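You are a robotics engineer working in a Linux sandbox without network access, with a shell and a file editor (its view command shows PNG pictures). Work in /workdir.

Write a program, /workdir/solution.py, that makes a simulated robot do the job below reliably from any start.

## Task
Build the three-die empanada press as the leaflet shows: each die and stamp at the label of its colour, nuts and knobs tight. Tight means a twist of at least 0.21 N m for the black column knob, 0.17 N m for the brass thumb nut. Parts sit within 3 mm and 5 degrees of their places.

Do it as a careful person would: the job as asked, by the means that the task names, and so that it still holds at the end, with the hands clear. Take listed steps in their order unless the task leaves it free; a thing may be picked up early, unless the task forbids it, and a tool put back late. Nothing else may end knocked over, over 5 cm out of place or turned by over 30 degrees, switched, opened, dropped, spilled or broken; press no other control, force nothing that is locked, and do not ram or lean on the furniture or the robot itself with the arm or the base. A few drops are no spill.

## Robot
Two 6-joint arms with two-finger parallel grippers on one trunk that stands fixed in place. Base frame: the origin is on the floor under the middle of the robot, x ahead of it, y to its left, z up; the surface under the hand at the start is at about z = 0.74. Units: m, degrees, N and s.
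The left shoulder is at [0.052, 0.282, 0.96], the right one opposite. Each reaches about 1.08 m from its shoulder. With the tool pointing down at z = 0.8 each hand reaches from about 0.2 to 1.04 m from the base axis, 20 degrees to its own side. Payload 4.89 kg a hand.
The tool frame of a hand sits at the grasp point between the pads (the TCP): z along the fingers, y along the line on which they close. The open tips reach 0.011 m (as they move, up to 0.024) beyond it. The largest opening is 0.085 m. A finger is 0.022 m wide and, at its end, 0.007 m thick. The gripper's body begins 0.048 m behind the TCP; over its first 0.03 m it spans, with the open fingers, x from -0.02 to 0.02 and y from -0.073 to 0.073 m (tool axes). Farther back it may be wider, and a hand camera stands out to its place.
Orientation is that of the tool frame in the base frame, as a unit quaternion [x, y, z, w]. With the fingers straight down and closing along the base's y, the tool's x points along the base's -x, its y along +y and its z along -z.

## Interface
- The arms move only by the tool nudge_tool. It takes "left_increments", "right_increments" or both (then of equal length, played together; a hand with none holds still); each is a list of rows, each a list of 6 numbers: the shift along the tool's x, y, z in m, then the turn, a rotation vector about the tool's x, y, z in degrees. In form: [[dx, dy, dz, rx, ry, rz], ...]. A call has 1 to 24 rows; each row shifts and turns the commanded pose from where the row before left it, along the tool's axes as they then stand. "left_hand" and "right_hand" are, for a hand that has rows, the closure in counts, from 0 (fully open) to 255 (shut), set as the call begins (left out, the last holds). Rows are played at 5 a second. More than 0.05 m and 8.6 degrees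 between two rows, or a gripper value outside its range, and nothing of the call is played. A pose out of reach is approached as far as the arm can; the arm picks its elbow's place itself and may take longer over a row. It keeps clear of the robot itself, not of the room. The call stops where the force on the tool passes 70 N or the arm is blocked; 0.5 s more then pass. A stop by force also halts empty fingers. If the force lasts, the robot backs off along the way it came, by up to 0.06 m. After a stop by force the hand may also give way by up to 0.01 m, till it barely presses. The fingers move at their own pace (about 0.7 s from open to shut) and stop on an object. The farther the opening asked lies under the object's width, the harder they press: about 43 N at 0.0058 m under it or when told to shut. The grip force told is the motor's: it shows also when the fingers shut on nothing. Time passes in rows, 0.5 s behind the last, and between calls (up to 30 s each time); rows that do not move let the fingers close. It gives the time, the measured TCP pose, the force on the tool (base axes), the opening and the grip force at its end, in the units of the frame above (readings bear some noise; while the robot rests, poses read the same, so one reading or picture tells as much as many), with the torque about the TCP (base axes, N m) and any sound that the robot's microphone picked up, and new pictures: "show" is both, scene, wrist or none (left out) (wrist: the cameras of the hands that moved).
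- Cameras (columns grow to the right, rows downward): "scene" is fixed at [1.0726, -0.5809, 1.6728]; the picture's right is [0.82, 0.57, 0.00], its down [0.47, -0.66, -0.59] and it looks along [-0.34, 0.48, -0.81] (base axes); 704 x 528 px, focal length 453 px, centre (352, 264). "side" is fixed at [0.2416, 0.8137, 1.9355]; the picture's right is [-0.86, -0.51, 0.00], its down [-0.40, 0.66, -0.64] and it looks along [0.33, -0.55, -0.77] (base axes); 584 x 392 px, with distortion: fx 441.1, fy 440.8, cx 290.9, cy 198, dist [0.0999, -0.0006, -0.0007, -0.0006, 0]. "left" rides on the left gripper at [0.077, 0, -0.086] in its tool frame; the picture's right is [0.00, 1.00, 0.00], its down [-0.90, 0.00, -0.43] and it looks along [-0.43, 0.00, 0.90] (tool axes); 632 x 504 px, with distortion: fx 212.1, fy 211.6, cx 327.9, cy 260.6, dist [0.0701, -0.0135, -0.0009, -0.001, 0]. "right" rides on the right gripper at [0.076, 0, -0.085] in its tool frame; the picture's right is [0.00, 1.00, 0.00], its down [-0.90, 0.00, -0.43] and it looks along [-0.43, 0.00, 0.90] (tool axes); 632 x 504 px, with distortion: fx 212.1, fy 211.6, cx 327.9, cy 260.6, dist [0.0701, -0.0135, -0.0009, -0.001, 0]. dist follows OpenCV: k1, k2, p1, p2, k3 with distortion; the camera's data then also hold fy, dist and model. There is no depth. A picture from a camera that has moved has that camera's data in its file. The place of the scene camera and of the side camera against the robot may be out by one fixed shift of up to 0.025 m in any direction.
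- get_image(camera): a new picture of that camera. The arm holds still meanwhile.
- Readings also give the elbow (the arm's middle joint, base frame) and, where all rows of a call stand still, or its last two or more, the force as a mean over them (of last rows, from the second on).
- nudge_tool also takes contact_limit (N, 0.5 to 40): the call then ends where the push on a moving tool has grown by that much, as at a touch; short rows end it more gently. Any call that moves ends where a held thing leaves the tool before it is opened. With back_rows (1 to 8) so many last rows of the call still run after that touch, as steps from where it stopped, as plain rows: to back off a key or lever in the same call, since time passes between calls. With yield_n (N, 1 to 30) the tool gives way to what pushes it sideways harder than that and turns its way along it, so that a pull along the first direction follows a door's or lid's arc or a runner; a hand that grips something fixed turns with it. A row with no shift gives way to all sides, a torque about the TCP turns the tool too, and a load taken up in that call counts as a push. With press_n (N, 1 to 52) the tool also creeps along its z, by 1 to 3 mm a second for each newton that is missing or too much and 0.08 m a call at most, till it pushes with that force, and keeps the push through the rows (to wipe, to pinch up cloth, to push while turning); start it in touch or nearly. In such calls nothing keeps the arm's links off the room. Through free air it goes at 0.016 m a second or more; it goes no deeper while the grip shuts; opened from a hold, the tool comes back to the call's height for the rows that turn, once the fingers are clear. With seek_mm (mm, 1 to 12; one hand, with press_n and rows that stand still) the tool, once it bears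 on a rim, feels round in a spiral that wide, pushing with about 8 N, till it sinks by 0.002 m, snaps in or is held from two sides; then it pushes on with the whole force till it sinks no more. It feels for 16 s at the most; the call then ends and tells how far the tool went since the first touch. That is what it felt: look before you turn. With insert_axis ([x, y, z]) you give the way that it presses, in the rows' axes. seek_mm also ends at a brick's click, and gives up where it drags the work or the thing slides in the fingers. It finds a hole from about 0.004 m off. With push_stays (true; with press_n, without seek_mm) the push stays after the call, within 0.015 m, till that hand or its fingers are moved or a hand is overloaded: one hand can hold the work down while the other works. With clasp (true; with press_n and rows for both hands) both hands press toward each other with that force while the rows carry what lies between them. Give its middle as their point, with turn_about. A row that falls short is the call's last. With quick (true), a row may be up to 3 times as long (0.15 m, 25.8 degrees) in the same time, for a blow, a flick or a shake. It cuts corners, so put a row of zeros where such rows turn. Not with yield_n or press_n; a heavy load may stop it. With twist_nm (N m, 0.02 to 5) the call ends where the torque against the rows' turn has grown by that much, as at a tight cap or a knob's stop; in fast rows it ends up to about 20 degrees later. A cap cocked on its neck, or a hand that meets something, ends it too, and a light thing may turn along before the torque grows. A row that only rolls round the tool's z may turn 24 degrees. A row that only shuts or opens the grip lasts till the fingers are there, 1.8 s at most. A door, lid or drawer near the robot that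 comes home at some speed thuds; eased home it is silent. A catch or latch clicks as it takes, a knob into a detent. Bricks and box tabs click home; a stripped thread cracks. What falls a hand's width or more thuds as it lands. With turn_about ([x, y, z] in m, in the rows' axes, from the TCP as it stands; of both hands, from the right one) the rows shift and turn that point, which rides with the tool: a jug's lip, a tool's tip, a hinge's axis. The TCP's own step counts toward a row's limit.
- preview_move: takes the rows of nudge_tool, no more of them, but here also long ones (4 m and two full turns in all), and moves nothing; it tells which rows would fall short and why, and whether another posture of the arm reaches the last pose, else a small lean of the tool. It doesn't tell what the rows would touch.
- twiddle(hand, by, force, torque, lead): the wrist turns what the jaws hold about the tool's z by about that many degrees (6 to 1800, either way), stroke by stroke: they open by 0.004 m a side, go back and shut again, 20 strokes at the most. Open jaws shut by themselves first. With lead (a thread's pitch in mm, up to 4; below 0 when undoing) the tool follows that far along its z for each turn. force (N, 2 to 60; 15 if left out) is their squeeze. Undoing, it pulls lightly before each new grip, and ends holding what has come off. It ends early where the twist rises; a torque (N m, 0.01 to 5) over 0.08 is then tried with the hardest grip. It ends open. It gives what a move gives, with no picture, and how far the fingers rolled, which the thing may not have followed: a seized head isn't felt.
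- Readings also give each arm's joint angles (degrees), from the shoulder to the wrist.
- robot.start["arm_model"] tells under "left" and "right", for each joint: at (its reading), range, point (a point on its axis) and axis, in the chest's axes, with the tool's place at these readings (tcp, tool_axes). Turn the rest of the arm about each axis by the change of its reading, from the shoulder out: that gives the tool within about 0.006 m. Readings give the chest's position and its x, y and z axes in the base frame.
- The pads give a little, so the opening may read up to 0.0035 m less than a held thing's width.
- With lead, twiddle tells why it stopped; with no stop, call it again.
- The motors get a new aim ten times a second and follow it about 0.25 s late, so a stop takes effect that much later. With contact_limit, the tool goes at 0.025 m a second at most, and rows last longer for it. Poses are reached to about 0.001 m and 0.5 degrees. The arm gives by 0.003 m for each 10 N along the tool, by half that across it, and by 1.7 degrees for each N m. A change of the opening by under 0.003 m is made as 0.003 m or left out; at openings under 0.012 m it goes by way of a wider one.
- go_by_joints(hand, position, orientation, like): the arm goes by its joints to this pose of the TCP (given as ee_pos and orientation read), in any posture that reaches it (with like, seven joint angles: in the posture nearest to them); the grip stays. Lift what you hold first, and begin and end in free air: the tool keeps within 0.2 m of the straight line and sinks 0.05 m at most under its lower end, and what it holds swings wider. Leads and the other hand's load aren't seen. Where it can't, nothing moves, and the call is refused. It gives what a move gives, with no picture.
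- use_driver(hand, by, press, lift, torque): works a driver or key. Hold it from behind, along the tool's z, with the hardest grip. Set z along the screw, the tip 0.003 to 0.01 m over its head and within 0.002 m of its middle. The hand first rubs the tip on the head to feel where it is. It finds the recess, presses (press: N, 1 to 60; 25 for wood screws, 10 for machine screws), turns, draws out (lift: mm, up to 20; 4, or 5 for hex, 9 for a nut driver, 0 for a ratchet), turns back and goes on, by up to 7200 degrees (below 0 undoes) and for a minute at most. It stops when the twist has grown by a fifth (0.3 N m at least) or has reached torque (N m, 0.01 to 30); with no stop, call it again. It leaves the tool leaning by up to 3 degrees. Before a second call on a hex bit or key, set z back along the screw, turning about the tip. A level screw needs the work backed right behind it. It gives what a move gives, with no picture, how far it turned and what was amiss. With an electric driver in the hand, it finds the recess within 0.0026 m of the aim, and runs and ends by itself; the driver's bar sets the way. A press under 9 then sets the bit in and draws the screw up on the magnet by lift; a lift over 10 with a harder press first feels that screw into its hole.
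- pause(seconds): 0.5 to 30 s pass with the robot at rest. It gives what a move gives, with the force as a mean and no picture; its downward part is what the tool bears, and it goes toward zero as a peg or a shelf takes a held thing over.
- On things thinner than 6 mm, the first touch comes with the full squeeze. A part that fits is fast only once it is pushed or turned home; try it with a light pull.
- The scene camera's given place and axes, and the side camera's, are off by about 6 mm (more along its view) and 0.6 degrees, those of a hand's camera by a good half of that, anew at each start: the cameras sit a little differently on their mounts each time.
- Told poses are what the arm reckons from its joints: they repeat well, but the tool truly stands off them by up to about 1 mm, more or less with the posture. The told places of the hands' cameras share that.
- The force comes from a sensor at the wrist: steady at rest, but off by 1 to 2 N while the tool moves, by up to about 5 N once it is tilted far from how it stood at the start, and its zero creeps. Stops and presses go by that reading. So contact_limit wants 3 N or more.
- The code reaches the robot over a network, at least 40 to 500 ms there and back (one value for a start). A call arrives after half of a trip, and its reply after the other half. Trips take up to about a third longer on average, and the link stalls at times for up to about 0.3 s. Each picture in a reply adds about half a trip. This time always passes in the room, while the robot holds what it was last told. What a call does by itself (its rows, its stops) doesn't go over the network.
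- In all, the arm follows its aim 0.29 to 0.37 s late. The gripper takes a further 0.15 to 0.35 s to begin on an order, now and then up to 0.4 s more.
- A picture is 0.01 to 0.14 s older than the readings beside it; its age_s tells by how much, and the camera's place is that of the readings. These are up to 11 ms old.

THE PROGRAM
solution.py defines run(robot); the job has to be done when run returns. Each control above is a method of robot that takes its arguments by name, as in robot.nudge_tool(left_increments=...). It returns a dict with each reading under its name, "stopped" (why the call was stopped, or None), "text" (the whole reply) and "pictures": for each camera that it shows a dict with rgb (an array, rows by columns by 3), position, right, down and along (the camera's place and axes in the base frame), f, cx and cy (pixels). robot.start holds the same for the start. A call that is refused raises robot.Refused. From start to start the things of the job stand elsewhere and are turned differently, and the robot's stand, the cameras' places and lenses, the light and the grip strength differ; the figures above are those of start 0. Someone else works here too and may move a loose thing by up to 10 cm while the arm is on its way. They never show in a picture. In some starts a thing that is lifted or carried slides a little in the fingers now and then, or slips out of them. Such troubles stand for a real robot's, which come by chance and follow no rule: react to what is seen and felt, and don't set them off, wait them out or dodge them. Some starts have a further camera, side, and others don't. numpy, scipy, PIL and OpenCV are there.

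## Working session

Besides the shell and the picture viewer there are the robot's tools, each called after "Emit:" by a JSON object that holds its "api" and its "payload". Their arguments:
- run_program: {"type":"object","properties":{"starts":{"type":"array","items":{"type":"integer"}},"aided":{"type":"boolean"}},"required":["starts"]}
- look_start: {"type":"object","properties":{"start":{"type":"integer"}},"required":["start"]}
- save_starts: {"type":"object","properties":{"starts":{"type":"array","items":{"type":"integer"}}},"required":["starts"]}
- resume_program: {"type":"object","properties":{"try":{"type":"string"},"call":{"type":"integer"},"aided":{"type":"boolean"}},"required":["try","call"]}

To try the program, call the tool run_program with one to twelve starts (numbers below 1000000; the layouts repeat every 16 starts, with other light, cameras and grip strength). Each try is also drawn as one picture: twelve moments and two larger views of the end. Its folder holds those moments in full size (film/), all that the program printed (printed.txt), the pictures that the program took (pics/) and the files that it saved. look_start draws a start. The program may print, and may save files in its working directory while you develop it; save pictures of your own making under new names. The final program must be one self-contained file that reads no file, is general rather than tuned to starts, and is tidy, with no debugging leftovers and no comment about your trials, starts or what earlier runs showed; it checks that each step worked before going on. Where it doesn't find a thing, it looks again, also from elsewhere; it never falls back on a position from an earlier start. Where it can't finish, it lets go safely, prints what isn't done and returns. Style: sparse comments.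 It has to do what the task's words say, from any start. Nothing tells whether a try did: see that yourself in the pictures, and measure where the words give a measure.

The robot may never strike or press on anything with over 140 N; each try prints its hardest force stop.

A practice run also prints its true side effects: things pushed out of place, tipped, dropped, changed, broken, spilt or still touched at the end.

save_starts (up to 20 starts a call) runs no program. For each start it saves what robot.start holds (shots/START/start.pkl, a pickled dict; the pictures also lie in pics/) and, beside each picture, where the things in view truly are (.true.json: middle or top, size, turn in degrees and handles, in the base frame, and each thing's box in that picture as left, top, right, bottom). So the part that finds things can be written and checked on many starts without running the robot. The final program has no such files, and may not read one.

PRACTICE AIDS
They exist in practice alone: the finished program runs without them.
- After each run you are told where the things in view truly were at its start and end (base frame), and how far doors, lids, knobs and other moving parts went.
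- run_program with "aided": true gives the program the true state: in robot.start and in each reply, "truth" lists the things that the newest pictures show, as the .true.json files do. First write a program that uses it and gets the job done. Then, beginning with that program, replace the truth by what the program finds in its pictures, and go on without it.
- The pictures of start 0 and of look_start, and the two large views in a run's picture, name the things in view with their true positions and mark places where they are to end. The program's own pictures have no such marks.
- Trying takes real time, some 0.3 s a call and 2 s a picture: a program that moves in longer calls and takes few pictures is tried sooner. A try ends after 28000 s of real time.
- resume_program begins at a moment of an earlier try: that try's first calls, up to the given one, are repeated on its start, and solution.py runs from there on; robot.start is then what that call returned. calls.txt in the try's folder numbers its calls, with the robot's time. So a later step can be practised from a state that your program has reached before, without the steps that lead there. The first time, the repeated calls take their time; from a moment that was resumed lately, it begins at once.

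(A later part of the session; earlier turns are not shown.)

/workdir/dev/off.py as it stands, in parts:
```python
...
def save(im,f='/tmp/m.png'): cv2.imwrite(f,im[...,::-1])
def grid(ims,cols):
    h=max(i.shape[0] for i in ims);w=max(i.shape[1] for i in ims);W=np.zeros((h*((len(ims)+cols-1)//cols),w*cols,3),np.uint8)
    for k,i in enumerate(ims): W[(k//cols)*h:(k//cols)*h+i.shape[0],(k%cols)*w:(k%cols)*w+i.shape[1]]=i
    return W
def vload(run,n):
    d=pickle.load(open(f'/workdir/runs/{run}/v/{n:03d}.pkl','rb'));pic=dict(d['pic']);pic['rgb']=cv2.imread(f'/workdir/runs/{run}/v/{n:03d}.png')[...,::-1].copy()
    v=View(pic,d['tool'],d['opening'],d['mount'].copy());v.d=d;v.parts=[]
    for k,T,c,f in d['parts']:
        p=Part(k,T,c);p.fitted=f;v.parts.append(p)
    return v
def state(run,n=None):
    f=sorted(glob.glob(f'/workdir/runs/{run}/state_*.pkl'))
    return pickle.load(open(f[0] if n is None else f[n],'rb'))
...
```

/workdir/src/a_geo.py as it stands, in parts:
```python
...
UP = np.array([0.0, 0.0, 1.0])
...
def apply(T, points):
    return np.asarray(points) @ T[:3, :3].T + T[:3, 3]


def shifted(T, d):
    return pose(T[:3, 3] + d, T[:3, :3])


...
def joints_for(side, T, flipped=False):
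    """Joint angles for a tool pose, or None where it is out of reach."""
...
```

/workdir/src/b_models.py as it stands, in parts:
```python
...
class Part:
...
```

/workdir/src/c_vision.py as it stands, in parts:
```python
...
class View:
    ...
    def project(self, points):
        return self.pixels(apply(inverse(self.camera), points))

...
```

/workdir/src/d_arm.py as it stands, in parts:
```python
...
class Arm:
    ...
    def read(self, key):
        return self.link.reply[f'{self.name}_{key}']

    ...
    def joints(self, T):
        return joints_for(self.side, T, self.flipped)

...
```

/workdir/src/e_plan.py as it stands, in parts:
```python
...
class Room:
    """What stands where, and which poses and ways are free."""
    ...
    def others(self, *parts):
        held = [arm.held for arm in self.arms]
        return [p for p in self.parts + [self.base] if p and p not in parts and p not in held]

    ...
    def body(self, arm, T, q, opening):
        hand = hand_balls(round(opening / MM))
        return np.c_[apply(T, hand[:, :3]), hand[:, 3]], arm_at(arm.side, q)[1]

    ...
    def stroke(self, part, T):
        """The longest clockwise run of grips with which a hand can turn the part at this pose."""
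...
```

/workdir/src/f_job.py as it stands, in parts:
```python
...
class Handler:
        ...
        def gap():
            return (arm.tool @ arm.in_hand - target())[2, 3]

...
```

Emit:
{"api": "resume_program", "payload": {"try": "015_start13", "call": 169}}

```text
start 13: the program ran to its end; ended at 929 s after 130 calls; force stops 0; side effects: none; picture: runs/019_start13/film.png
truly, at the start (base frame, m): red empanada die middle [0.716, 0.121, 0.75], turned 150.0 degrees; ejector pad middle [1.014, 0.201, 0.746], turned 98.0 degrees; red flavour stamp middle [0.681, -0.309, 0.757], turned -100.0 degrees; yellow empanada die middle [0.83, 0.127, 0.75], turned 76.0 degrees; ejector pad middle [0.672, 0.394, 0.746], turned 17.0 degrees; yellow flavour stamp middle [0.759, -0.382, 0.757], turned -86.0 degrees; green empanada die middle [0.862, 0.322, 0.75], turned -68.0 degrees; ejector pad middle [0.637, 0.213, 0.746], turned -102.0 degrees; green flavour stamp middle [0.749, -0.469, 0.757], turned -34.0 degrees; crimping platen middle [0.652, -0.105, 0.763], turned -88.0 degrees; blue clamp bar middle [0.759, -0.108, 0.745], turned 84.0 degrees; return spring middle [0.836, 0.025, 0.767], turned 24.0 degrees; stop collar middle [0.777, -0.293, 0.744], turned 82.0 degrees; return spring middle [0.827, 0.433, 0.767], turned 91.0 degrees; stop collar middle [0.644, -0.502, 0.744], turned -176.0 degrees; black column knob middle [0.661, -0.42, 0.751], turned -66.0 degrees
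truly, at the end (base frame, m): red empanada die middle [0.93, 0.01, 0.768], turned -90.0 degrees; ejector pad middle [0.934, -0.151, 0.773], turned -90.0 degrees; red flavour stamp middle [0.681, -0.309, 0.757], turned -100.0 degrees; yellow empanada die middle [0.93, -0.07, 0.768], turned -90.0 degrees; ejector pad middle [0.932, 0.01, 0.773], turned -91.0 degrees; yellow flavour stamp middle [0.759, -0.382, 0.757], turned -86.0 degrees; green empanada die middle [0.93, -0.15, 0.768], turned -90.0 degrees; ejector pad middle [0.934, -0.071, 0.773], turned -89.0 degrees; green flavour stamp middle [0.749, -0.469, 0.757], turned -34.0 degrees; crimping platen middle [0.93, -0.07, 0.831], turned -90.0 degrees; blue clamp bar middle [0.759, -0.108, 0.745], turned 84.0 degrees; return spring middle [0.93, -0.216, 0.785], turned 10.0 degrees; stop collar middle [0.93, 0.074, 0.828], turned 97.0 degrees; return spring middle [0.931, 0.074, 0.785], turned 76.0 degrees; stop collar middle [0.93, -0.215, 0.827], turned -158.0 degrees; black column knob middle [0.93, 0.075, 0.844], turned -57.0 degrees
^^^^^^^^^^^^^^^^^^^
  File "solution.py", line 776, in move
    raise Failed(f'the {self.name} arm was stopped: {stopped}')
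<run_path>.Failed: the left arm was stopped: the hand fell short of its aim
```

Emit:
{"api": "resume_program", "payload": {"try": "015_start14", "call": 151}}

```text
start 14: the program ran to its end; ended at 840 s after 155 calls; force stops 0; side effects: none; picture: runs/020_start14/film.png
truly, at the start (base frame, m): red empanada die middle [0.737, 0.329, 0.75], turned -68.0 degrees; ejector pad middle [0.862, 0.32, 0.746], turned -123.0 degrees; red flavour stamp middle [0.842, -0.209, 0.757], turned -147.0 degrees; yellow empanada die middle [0.961, 0.392, 0.75], turned -109.0 degrees; ejector pad middle [0.916, 0.132, 0.746], turned -147.0 degrees; yellow flavour stamp middle [0.731, -0.18, 0.757], turned -12.0 degrees; green empanada die middle [0.795, 0.442, 0.75], turned 34.0 degrees; ejector pad middle [0.938, 0.51, 0.746], turned -32.0 degrees; green flavour stamp middle [0.734, -0.234, 0.757], turned 120.0 degrees; crimping platen middle [0.732, 0.092, 0.763], turned -93.0 degrees; blue clamp bar middle [0.891, -0.013, 0.745], turned -90.0 degrees; return spring middle [0.84, 0.522, 0.767], turned -79.0 degrees; stop collar middle [0.955, -0.251, 0.744], turned 169.0 degrees; return spring middle [0.717, 0.484, 0.767], turned -90.0 degrees; stop collar middle [0.945, -0.188, 0.744], turned -13.0 degrees; black column knob middle [0.908, -0.302, 0.751], turned -102.0 degrees
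truly, at the end (base frame, m): red empanada die middle [1.03, 0.16, 0.768], turned -90.0 degrees; ejector pad middle [1.033, 0.08, 0.773], turned -91.0 degrees; red flavour stamp middle [0.842, -0.209, 0.757], turned -147.0 degrees; yellow empanada die middle [1.03, 0.079, 0.768], turned -90.0 degrees; ejector pad middle [1.034, 0.0, 0.773], turned -89.0 degrees; yellow flavour stamp middle [0.731, -0.18, 0.757], turned -12.0 degrees; green empanada die middle [1.03, 0.0, 0.768], turned -89.0 degrees; ejector pad middle [1.032, 0.16, 0.773], turned -90.0 degrees; green flavour stamp middle [0.734, -0.234, 0.757], turned 120.0 degrees; crimping platen middle [1.031, 0.079, 0.831], turned -90.0 degrees; blue clamp bar middle [0.891, -0.013, 0.745], turned -90.0 degrees; return spring middle [1.03, 0.225, 0.785], turned -94.0 degrees; stop collar middle [1.03, -0.066, 0.827], turned 169.0 degrees; return spring middle [1.029, -0.065, 0.785], turned -120.0 degrees; stop collar middle [1.03, 0.224, 0.829], turned -7.0 degrees; black column knob middle [1.03, -0.065, 0.843], turned -77.0 degrees
  ~~~~~~~~~~~~~~~^^^^^^
  File "solution.py", line 1225, in read_shank
    raise Failed(f'the shank of the {part} cannot be made out')
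<run_path>.Failed: the shank of the red stamp cannot be made out
```

```bash
cd /workdir; for r in 019_start13 020_start14; do echo == $r; grep -v 'turn .*False\|aim \|stopped in row' runs/$r/log.txt | cut -c1-200; done
```

```text
== 019_start13
169 503 resumed /workdir/runs/015_start13/state_169.pkl 0.00
169 503 stroke left 136.00 -0.87
203 657 turn 2039.79 124.91 -0.06 30.40 True
220 682 creep 2164.71 [0.27 0.3 0.3 0.3 0.22 0.2 0.16 0.17 0.14 0.14 0.15 -0.02 0.04 0.24 0.38 0.43] 29.60 True
221 684 inspect knob [0.96 0.03 -0.47] 1.96 0.02 0.72 43
221 684 DONE knob 1 cpu 2
221 684 plan knob (right,(0.00,0.00),7,45,180) -45 direct
223 694 refit knob [0.889 0.1] 0.00 0.80 24
226 699 grasp knob [-0.09 -0.48 0.11] 30.80 23.90
227 704 hold knob [0.01 0.27 -0.43] [-0.07 -0.15 0] 0.57 16
230 708 down -0.92 [0.025 0.696] [0.6 1.7 2.7]
231 711 inspect knob [0.2 -0.1 -3.3] 0.69 0.00 0.91 24
231 711 stroke right 248.00 -1.00
259 842 turn 1982.76 237.76 -0.18 29.60 True
286 881 creep 2220.51 [0.16 0.1 0.09 0.02 0.05 0.14 0.17 0.19 0.16 0.19 0.19 0.18 0.26 0.24 0.21 0.24 0.23 0.29 0.32 0.25 0.33 0.33 0.36 0.34 0.36 0.4] 29.60 True
287 883 inspect knob [0.2 0.7 -2] 2.32 0.00 0.75 42
287 883 DONE knob 2 cpu 4
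289 890 platen right [0.22 0.49 0.41] -0.32 0.80 400
292 903 platen left [0.15 0.14 -0.1] -0.19 0.76 453
292 903 DONE look at the platen cpu 4
295 915 refit red stamp [0.993 0.213] 0.00 0.78 82
295 915 shank red stamp 0.32 0.59 47 [0.59 0.48 0.44 0.27 0.21 0.23 0.35 0.31 0.53 0.51]
295 915 plan red stamp (left,(0.00,0.00),23.50,45,180) 0 direct
298 927 refit red stamp [0.888 -0.026] 0.00 0.86 33
in build
    step(*arguments)
    ~~~~^^^^^^^^^^^^
  File "solution.py", line 1584, in stamp
    self.place(self.seat('stamp', 'platen', STATIONS[k], 0, 60, entry=22, sure=8, period=90), self.flavours[k])
    ~~~~~~~~~~^^^^^^^^^^^^^^^^^^^^^^^^^^^^^^^^^^^^^^^^^^^^^^^^^^^^^^^^^^^^^^^^^^^^^^^^^^^^^^^^^^^^^^^^^^^^^^^^^
  File "solution.py", line 1539, in place
    arm, planned = self.take(part, seat)
                   ~~~~~~~~~^^^^^^^^^^^^
  File "solution.py", line 1282, in take
    self.grasp(part, grip)
    ~~~~~~~~~~^^^^^^^^^^^^
  File "solution.py", line 1301, in grasp
    arm.move([shifted(goal, UP * 0.045), ready], opening=grip.opening)
    ~~~~~~~~^^^^^^^^^^^^^^^^^^^^^^^^^^^^^^^^^^^^^^^^^^^^^^^^^^^^^^^^^^
  File "solution.py", line 776, in move
    raise Failed(f'the {self.name} arm was stopped: {stopped}')
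<run_path>.Failed: the left arm was stopped: the hand fell short of its aim
== 020_start14
151 425 resumed /workdir/runs/015_start14/state_151.pkl 0.00
151 425 stroke left 112.00 -0.68
154 436 turn 0.00 51.15 0.53 30.90 True
156 441 turn 51.15 55.83 0.56 31.60 True
158 446 turn 106.99 46.52 0.54 32.00 True
160 451 turn 153.51 43.95 0.51 31.60 True
162 456 turn 197.46 46.93 0.53 32.00 True
164 461 turn 244.39 42.92 0.46 31.60 True
166 466 turn 287.31 42.82 0.47 32.00 True
168 471 turn 330.13 45.24 0.51 32.00 True
170 475 turn 375.37 45.50 0.50 32.00 True
172 480 turn 420.87 43.23 0.50 31.60 True
174 485 turn 464.10 43.74 0.49 32.00 True
176 490 turn 507.83 47.90 0.61 32.00 True
178 495 turn 555.73 44.51 0.51 31.60 True
180 500 turn 600.24 48.30 0.57 31.60 True
182 505 turn 648.54 41.89 0.53 31.30 True
184 510 turn 690.42 51.60 0.58 31.60 True
186 515 turn 742.03 43.33 0.48 29.90 True
188 520 turn 785.36 52.59 0.55 29.90 True
190 526 turn 837.95 40.10 0.48 29.90 True
192 530 turn 878.04 38.77 0.42 29.60 True
194 535 turn 916.82 45.08 0.54 29.90 True
196 540 turn 961.89 42.97 0.51 29.60 True
198 545 turn 1004.86 47.59 0.53 29.60 True
200 550 turn 1052.45 44.17 0.48 29.60 True
202 555 turn 1096.63 37.96 0.45 29.60 True
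204 560 turn 1134.58 43.63 0.54 29.90 True
206 565 turn 1178.22 41.22 0.46 29.60 True
216 578 creep 1219.44 [0.1 0.08 0.12 0.21 0.22 0.26 0.29 0.3 0.38] 29.90 True
217 580 inspect knob [1.2 0.1 2.5] 3.54 0.02 0.58 43
217 580 DONE knob 1 cpu 2
217 580 plan knob (right,(0.00,0.00),7,45,180) 15 direct
219 589 refit knob [1.045 0.33] 0.00 0.80 35
222 594 grasp knob [-0.56 -0.27 -0.44] 29.60 32.80
223 599 hold knob [-1.3 0.2 -0.9] [-0.02 0.37 0] 0.71 28
226 603 down 1.09 [0.167 0.428] [2.2 1.1 1.5]
227 605 inspect knob [1 0.5 -2.7] 0.65 0.00 0.76 36
227 605 stroke right 72.00 -0.68
288 797 turn 2087.40 67.56 -0.78 29.60 True
298 810 creep 2154.96 [0.32 0.3 0.17 0.16 0.07 0.02 0.02 0.01 0.38] 29.60 True
299 812 inspect knob [0.7 1.1 -1.2] 1.25 0.00 0.85 43
299 812 DONE knob 2 cpu 3
300 816 platen right [0.67 0.23 0.16] -0.16 0.74 223
303 829 platen left [0.62 -0.49 0.32] 0.10 0.71 434
303 829 DONE look at the platen cpu 3
306 840 refit red stamp [-0.197 -0.105] 0.00 0.66 82
306 840 shank red stamp 28.32 0.43 46 [0.26 0.23 0.38 0.43 0.39 0.39 0.42 0.42 0.29 0.23]
Traceback (most recent call last):
  File "solution.py", line 1684, in run
    else: job.build(job.index)
          ~~~~~~~~~^^^^^^^^^^^
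  File "solution.py", line 1619, in build
    step(*arguments)
    ~~~~^^^^^^^^^^^^
  File "solution.py", line 1584, in stamp
    self.place(self.seat('stamp', 'platen', STATIONS[k], 0, 60, entry=22, sure=8, period=90), self.flavours[k])
    ~~~~~~~~~~^^^^^^^^^^^^^^^^^^^^^^^^^^^^^^^^^^^^^^^^^^^^^^^^^^^^^^^^^^^^^^^^^^^^^^^^^^^^^^^^^^^^^^^^^^^^^^^^^
  File "solution.py", line 1539, in place
    arm, planned = self.take(part, seat)
                   ~~~~~~~~~^^^^^^^^^^^^
  File "solution.py", line 1273, in take
    self.read_shank(part)
    ~~~~~~~~~~~~~~~^^^^^^
  File "solution.py", line 1225, in read_shank
    raise Failed(f'the shank of the {part} cannot be made out')
<run_path>.Failed: the shank of the red stamp cannot be made out
```

```bash
cd /workdir/dev; cat > /tmp/r.py <<'E'
for f in sorted(__import__('glob').glob('/workdir/src/[a-e]_*.py')): exec(open(f).read())
exec(open('off.py').read())
st=state('015_start14',-1)
class A: pass
arms=[]
for n,s in(('left',1),('right',-1)):
    a=A();a.name=n;a.side=s;a.parked=s<0;a.held=None;a.joints=lambda T,s=s:joints_for(s,T);arms.append(a)
r=Room(arms);r.base=Part('base',st['base']);r.table=st['table']
for d in st['parts']:
    p=Part(d['kind'],d['T']);p.__dict__.update(d);r.parts.append(p)
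k=[p for p in r.parts if p.kind=='knob' and p.fitted][0]
T=shifted(k.T,-UP*0.007)
for g in r.stroke(k,T):
    X=T@g.G;q=g.arm.joints(X);h,l=r.body(g.arm,X,q,0.03)
    gs={str(p):r.gap(h,[p]) for p in r.others(k)};m=min(gs,key=gs.get)
    print('%4.0f'%np.degrees(np.arctan2(X[1,2],X[0,2])),q.round(0),m,'%.3f'%gs[m],'cam',h[0].round(3),'link z %.3f'%(l[:,2]-l[:,3]).min())
ims=[]
for run,ns in(('019_start13',(294,295)),('020_start14',(305,306))):
  for n in ns:
    v=vload(run,n);p=[p for p in v.parts if p.kind=='stamp' and p.colour=='red'][0]
    u=v.project(apply(p.T,[0,0,0.017])[None])[0];ims.append(cv2.resize(cv2.getRectSubPix(v.rgb,(80,80),tuple(map(float,u))),None,fx=4,fy=4,interpolation=cv2.INTER_CUBIC))
import glob
for f in sorted(glob.glob('/workdir/runs/020_start14/film/*'))[:12]: print(f[-12:],end=' ')
save(grid(ims,4))
E
python3 /tmp/r.py
```

```text
  42 [ 13.  76.   0.  26. 135. 126.  43.] collar 0.009 cam [0.939 0.121 0.879 0.03 ] link z 0.908
  34 [ 11.  72.   0.  35. 145. 121.  34.] collar 0.009 cam [0.925 0.135 0.879 0.03 ] link z 0.903
  26 [ 10.  70.   0.  42. 153. 115.  26.] collar 0.009 cam [0.914 0.15  0.879 0.03 ] link z 0.897
  18 [  9.  67.   0.  47. 159. 109.  19.] collar 0.009 cam [0.905 0.167 0.879 0.03 ] link z 0.892
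  10 [  7.  66.   0.  51. 163. 102.  11.] collar 0.009 cam [0.899 0.185 0.879 0.03 ] link z 0.889
   2 [  5.  65.   0.  54. 165.  95.   5.] collar 0.009 cam [0.895 0.204 0.879 0.03 ] link z 0.887
  -6 [  3.  64.   0.  55. 166.  88.  -2.] collar 0.009 cam [0.893 0.223 0.879 0.03 ] link z 0.887
 -14 [  1.  64.   0.  56. 166.  81.  -9.] collar 0.009 cam [0.895 0.242 0.879 0.03 ] link z 0.888
 -22 [ -1.  64.   0.  55. 164.  74. -16.] collar 0.009 cam [0.899 0.26  0.879 0.03 ] link z 0.890
 -30 [ -2.  64.   0.  53. 160.  67. -23.] collar 0.009 cam [0.905 0.278 0.879 0.03 ] link z 0.895
 -38 [ -4.  65.   0.  51. 155.  61. -31.] collar 0.009 cam [0.914 0.295 0.879 0.03 ] link z 0.901
 -46 [ -5.  67.   0.  47. 147.  55. -40.] collar 0.009 cam [0.925 0.31  0.879 0.03 ] link z 0.908
 -54 [ -6.  68.   0.  42. 138.  51. -50.] collar 0.009 cam [0.938 0.324 0.879 0.03 ] link z 0.908
 -62 [ -7.  71.   0.  34. 127.  47. -60.] collar 0.009 cam [0.953 0.336 0.879 0.03 ] link z 0.908
 -70 [ -7.  76.   0.  23. 112.  44. -72.] collar 0.009 cam [0.97  0.345 0.879 0.03 ] link z 0.908
lm/00_0s.png m/01_24s.png m/02_65s.png /03_107s.png /04_138s.png /05_198s.png /06_256s.png /07_361s.png /08_453s.png /09_560s.png /10_774s.png /11_840s.png 
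```

View /tmp/m.png

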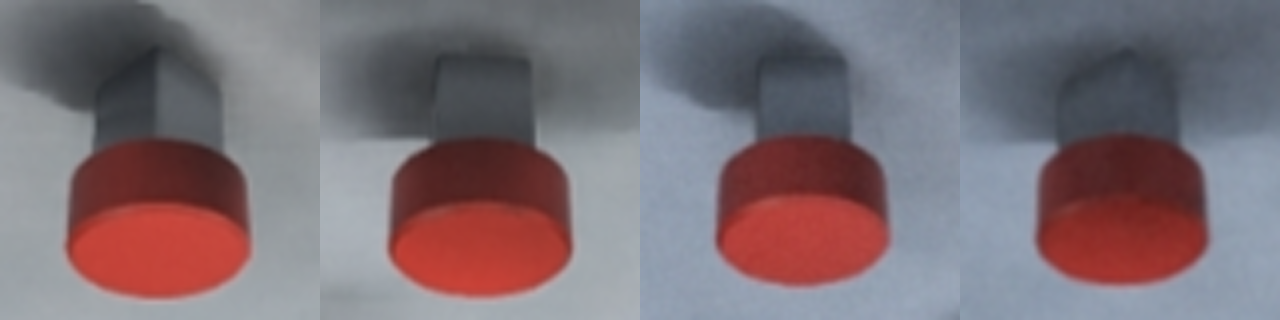

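```bash
cd /workdir; wc -l src/*.py; cat src/d_arm.py src/f_more.py
```

```text
  162 src/a_geo.py
  165 src/b_models.py
  210 src/c_vision.py
  139 src/c_world.py
  126 src/d_arm.py
  254 src/e_plan.py
  347 src/f_job.py
  120 src/f_more.py
  104 src/g_steps.py
 1627 total

# ---------------------------------------------------------------- moving an arm

SHUT, WIDE = 0.0, 0.085


class Dropped(Failed):
    """The part has left the fingers."""


class Link:
    """The robot and its latest reply."""

    def __init__(self, robot):
        self.robot, self.reply = robot, robot.start

    def call(self, control, **arguments):
        try:
            self.reply = getattr(self.robot, control)(**arguments)
        except self.robot.Refused as refusal:
            raise Failed(f'the robot refused a move ({refusal})')
        return self.reply


class Arm:
    def __init__(self, link, name):
        self.link, self.name, self.side = link, name, 1 if name == 'left' else -1
        self.mount = np.zeros(6)
        self.frames = {}
        self.flipped = self.parked = False
        self.aim = self.tool
        self.held = self.in_hand = self.held_width = None

    def read(self, key):
        return self.link.reply[f'{self.name}_{key}']

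    @property
    def tool(self):
        return pose(self.read('ee_pos'), Rotation.from_quat(self.read('orientation')).as_matrix())

    @property
    def opening(self):
        return float(np.clip(self.read('grip_width'), SHUT, WIDE))

    @property
    def force(self):
        return np.array(self.link.reply.get(f'{self.name}_mean force') or self.read('wrist_force'))

    def joints(self, T):
        return joints_for(self.side, T, self.flipped)

    def view(self):
        return View(self.link.reply['pictures'][self.name], self.tool, self.opening, self.mount)

    def play(self, poses, opening=None, rest=0, look=False, **options):
        """Moves through the poses, after setting the grip. Returns why it stopped early, if it did."""
        step, turn = (0.09, 20) if options.get('quick') else (0.046, 8.5)
        path = [self.aim] * (1 if opening is None else 2)
        for T in poses:
            path += between(path[-1], T, step, turn)
        path += [path[-1]] * max(rest, 2 * look, 2 - len(path))
        if opening is not None:
            options[f'{self.name}_hand'] = counts(opening)
        self.parked = False
        for first in range(0, len(path) - 1, 24):
            piece = path[first:first + 25]
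            steps = [inverse(a) @ b for a, b in zip(piece, piece[1:])]
            rows = [np.round(np.r_[s[:3, 3], np.degrees(rotvec(s[:3, :3]))], 7).tolist() for s in steps]
            if look and first + 25 >= len(path):
                options['show'] = 'wrist'
            stopped = self.link.call('nudge_tool', **{f'{self.name}_increments': rows}, **options)['stopped']
            self.aim = piece[-1]
            if stopped:
                self.aim = self.nearest(piece)
            if 'press_n' in options or self.distance(self.aim) > 6 * MM:
                self.aim = self.tool
                if not stopped and 'press_n' not in options:
                    stopped = 'the hand fell short of its aim'
            if self.held and opening in (None, SHUT) and self.opening < min(self.held_width - 5 * MM,
                                                                           0.6 * self.held_width):
                part, self.held = self.held, None
                part.T, part.lost = self.tool @ self.in_hand, True
                raise Dropped(f'the {part} slipped out of the {self.name} hand')
            if stopped:
                return stopped
        return None

    def distance(self, T):
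        off = inverse(T) @ self.tool
        return np.linalg.norm(off[:3, 3]) + 0.1 * np.linalg.norm(rotvec(off[:3, :3]))

    def nearest(self, path):
        a, b = min(zip(path, path[1:]), key=lambda ends: self.distance(ends[0]) + self.distance(ends[1]))
        return min([a] + between(a, b, max(0.2 * MM, np.linalg.norm((b - a)[:3, 3]) / 30), 0.3), key=self.distance)

    def move(self, poses, **options):
        """A move through free air; returns the view at its end where one is asked for."""
        stopped = self.play(poses, **options)
        if stopped:
            raise Failed(f'the {self.name} arm was stopped: {stopped}')
        return self.view() if options.get('look') else None

    def trimmed(self, goal, gain=1.0):
        """Takes the present error off the next move, so that the measured pose ends at the goal."""
        error = self.tool @ inverse(self.aim)
        self.aim = pose(self.aim[:3, 3] + gain * (self.tool - self.aim)[:3, 3],
                        from_rotvec(gain * rotvec(error[:3, :3])) @ self.aim[:3, :3])
        return goal

    def feel(self, goal, limit=5.0, step=3 * MM, **options):
        """Goes straight to the goal unless it touches something. Returns whether it touched."""
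        return self.play(between(self.aim, goal, step, 2), contact_limit=limit, **options) is not None

    def down_axis(self):
        return np.round(self.aim[:3, :3].T @ -UP, 5).tolist()

    def change_wrist(self, T, flipped):
        q = joints_for(self.side, T, flipped)
        if q is None:
            raise Failed('no posture for turning the wrist over')
        self.link.call('go_by_joints', hand=self.name, position=T[:3, 3].tolist(),
                       orientation=Rotation.from_matrix(T[:3, :3]).as_quat().tolist(), like=q.tolist())
        self.flipped, self.aim, self.parked = self.read('joint angles')[5] < 0, self.tool, False
        if self.flipped != flipped or self.distance(T) > 10 * MM:
            raise Failed('the wrist did not turn over')



class Fitter(Handler):
    """Also turns knobs and nuts, and passes the bar from hand to hand."""

    def screw(self, part, seat, travel, pitch, needed):
        """Runs a knob or a nut down its thread, stroke by stroke, and tightens it beyond the needed twist."""
        grips = self.room.stroke(part, shifted(part.T, -UP * travel))
        arm, grip, span = grips[0].arm, grips[0], 8.0 * (len(grips) - 1)
        T = arm.frames[seat.support] @ inverse(self.room.base.T) @ part.T
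        run_down, turned = 360 * travel / pitch, 0.0
        self.note('stroke', arm.name, span, grip.G[2, 2])

        def at(angle, turned):
            return shifted(spun(T @ grip.G, -angle, T[:3, 3]), -UP * travel * min(1.0, turned / run_down))

        def twist():
            return (arm.read('moment') + np.cross(arm.tool[:3, 3] - T[:3, 3], arm.read('wrist_force')))[2]

        def angle_now():
            return span / 2 - wrap(yaw_of(arm.tool @ inverse(at(0, 0))) + span / 2)

        def go_back():
            arm.move([at(a, turned) for a in np.r_[np.arange(angle_now(), 0, -16)[1:], 0]], opening=grip.opening,
                     quick=True, rest=1)
            arm.trimmed(None)
            return twist()

        self.go(arm, shifted(at(0, 0), UP * 0.03), grip.opening)
        arm.feel(arm.trimmed(at(0, 0)), 6)
        zero, tight = twist(), False
        while not tight and turned < run_down + 1000:
            stopped = arm.play([at(a, turned + a) for a in np.arange(8, span + 1, 8)], opening=SHUT,
                               twist_nm=0.85 * needed)
            self.note('turn', turned, angle_now(), twist() - zero, arm.opening / MM, bool(stopped))
            if abs(arm.opening - grip.width) > 5 * MM:
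                break
            turned += angle_now()
            zero = go_back()
            if stopped and turned > 0.6 * run_down:
                twists = []
                for angle in np.arange(2.5, min(span, 80), 2.5):
                    arm.play([at(angle, turned)], opening=None if twists else SHUT, rest=1)
                    twists.append(twist() - zero)
                    if twists[-1] > 1.8 * needed or (len(twists) > 7 and max(twists) < 0.5 * needed):
                        break
                tight = twists[-1] > 1.8 * needed or np.sum(np.array(twists) > 1.25 * needed) >= 3
                self.note('creep', turned, np.round(twists, 2), arm.opening / MM, tight)
                if not tight:
                    turned += angle_now()
                    zero = go_back()
        view = arm.move([shifted(arm.aim, UP * 0.04)], opening=grip.opening, look=True)
        if not tight:
            raise Failed(f'the {part} did not come tight')
        part.T = shifted(part.T, -UP * travel)
        self.inspect(part, shifted(T, -UP * travel), view)

    # ------------------------------------------------------------ from hand to hand

    def level_grip(self, arm, seat):
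        """A level grip on the faces of the bar, for a press too far away to reach from above."""
        options = []
        for swing in (0, 12, -12, 24, -24):
            G = pose([0, 8 * MM, 5 * MM], tool_axes(90 + swing, 90, -90 * arm.side))
            G = G @ pose(-UP * tip_reach(10 * MM))
            q = [joints_for(arm.side, shifted(seat.T @ G, UP * z), True) for z in (0.01, 0.06)]
            if all(j is not None and j[3] > 20 for j in q):
                options.append((abs(swing) / 24 + abs(q[0][5] + 90) / 30, G))
        return min(options, key=lambda o: o[0], default=None)

    def hand_over(self, part, seat):
        """Has one hand pick the bar up by its end and give it to the other one, whose wrist is turned over."""
        room = self.room
        takers = [(arm, self.level_grip(arm, seat)) for arm in self.arms]
        takers = sorted((t for t in takers if t[1]), key=lambda t: t[1][0] + t[0].side * part.T[1, 3] / 0.1)
        if not takers:
            raise Failed(f'no hand reaches the place of the {part}')
        taker, (_, G) = takers[0]
        giver = self.partner(taker)
        meeting = Seat(room, part.kind, 'base', (0, 0, 0), 0, 0, period=180,
                       grips=[((-60 * giver.side, 0), 1.5, 24, (90 - 90 * giver.side,))])
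        meeting.arms = [giver]
        meeting.T = pose([min(0.8, room.base.T[0, 3] - 0.17), 0, room.table + 0.125], room.base.T[:3, :3])
        _, T = self.take(part, meeting)
        for _ in range(2):
            self.check_hold(giver, self.go(giver, T @ inverse(giver.in_hand), look=True))
        giver.move([giver.trimmed(T @ inverse(giver.in_hand))])
        between_arms = taker.frames['base'] @ inverse(giver.frames['base'])
        goal = between_arms @ meeting.T @ G
        taker.change_wrist(self.level_rest(taker), True)
        room.block_with(giver)
        self.go(taker, goal @ pose(-0.06 * UP), 0.035, alone=False)
        room.blocker = None
        if taker.feel(taker.trimmed(goal), 5, 5 * MM):
            raise Failed(f'the fingers met the {part} in passing it over')
        taker.move([], opening=SHUT)
        self.note('taken', taker.opening / MM, taker.force, giver.force)
        if not 6 * MM < taker.opening < 12.5 * MM:
            raise Failed(f'the fingers missed the {part}')
        giver.held = None
        taker.held, taker.held_width, taker.in_hand = part, taker.opening, inverse(G)
        view = giver.move([shifted(giver.aim, UP * 0.06)], opening=0.05, look=True)
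        T = inverse(between_arms) @ taker.tool @ taker.in_hand
        seen, share, count = fit(part.shape, T, [view], leeway((3, 3, 1), (0, 0, 3)), reaches=(6, 3, 1.5, 1.5))
        self.note('passed', (seen - T)[:3, 3] / MM, wrap(yaw_of(seen) - yaw_of(T)), share, count)
        if share > 0.45:
            taker.in_hand = inverse(taker.tool) @ between_arms @ shifted(seen, UP * (T - seen)[2, 3])
        room.block_with(taker)
        self.park(giver)
        room.blocker = None
        return taker

    def level_rest(self, arm):
        return pose([0.7, 0.42 * arm.side, 1.04], tool_axes(0, 90, -90 * arm.side))

    def right_wrist(self, arm):
        """Turns a wrist back that has been turned over."""
        if arm.flipped:
            self.go(arm, self.level_rest(arm), alone=False)
            arm.change_wrist(pose([0.62, 0.45 * arm.side, 1.05], tool_axes(0, 20, 0)), False)
```

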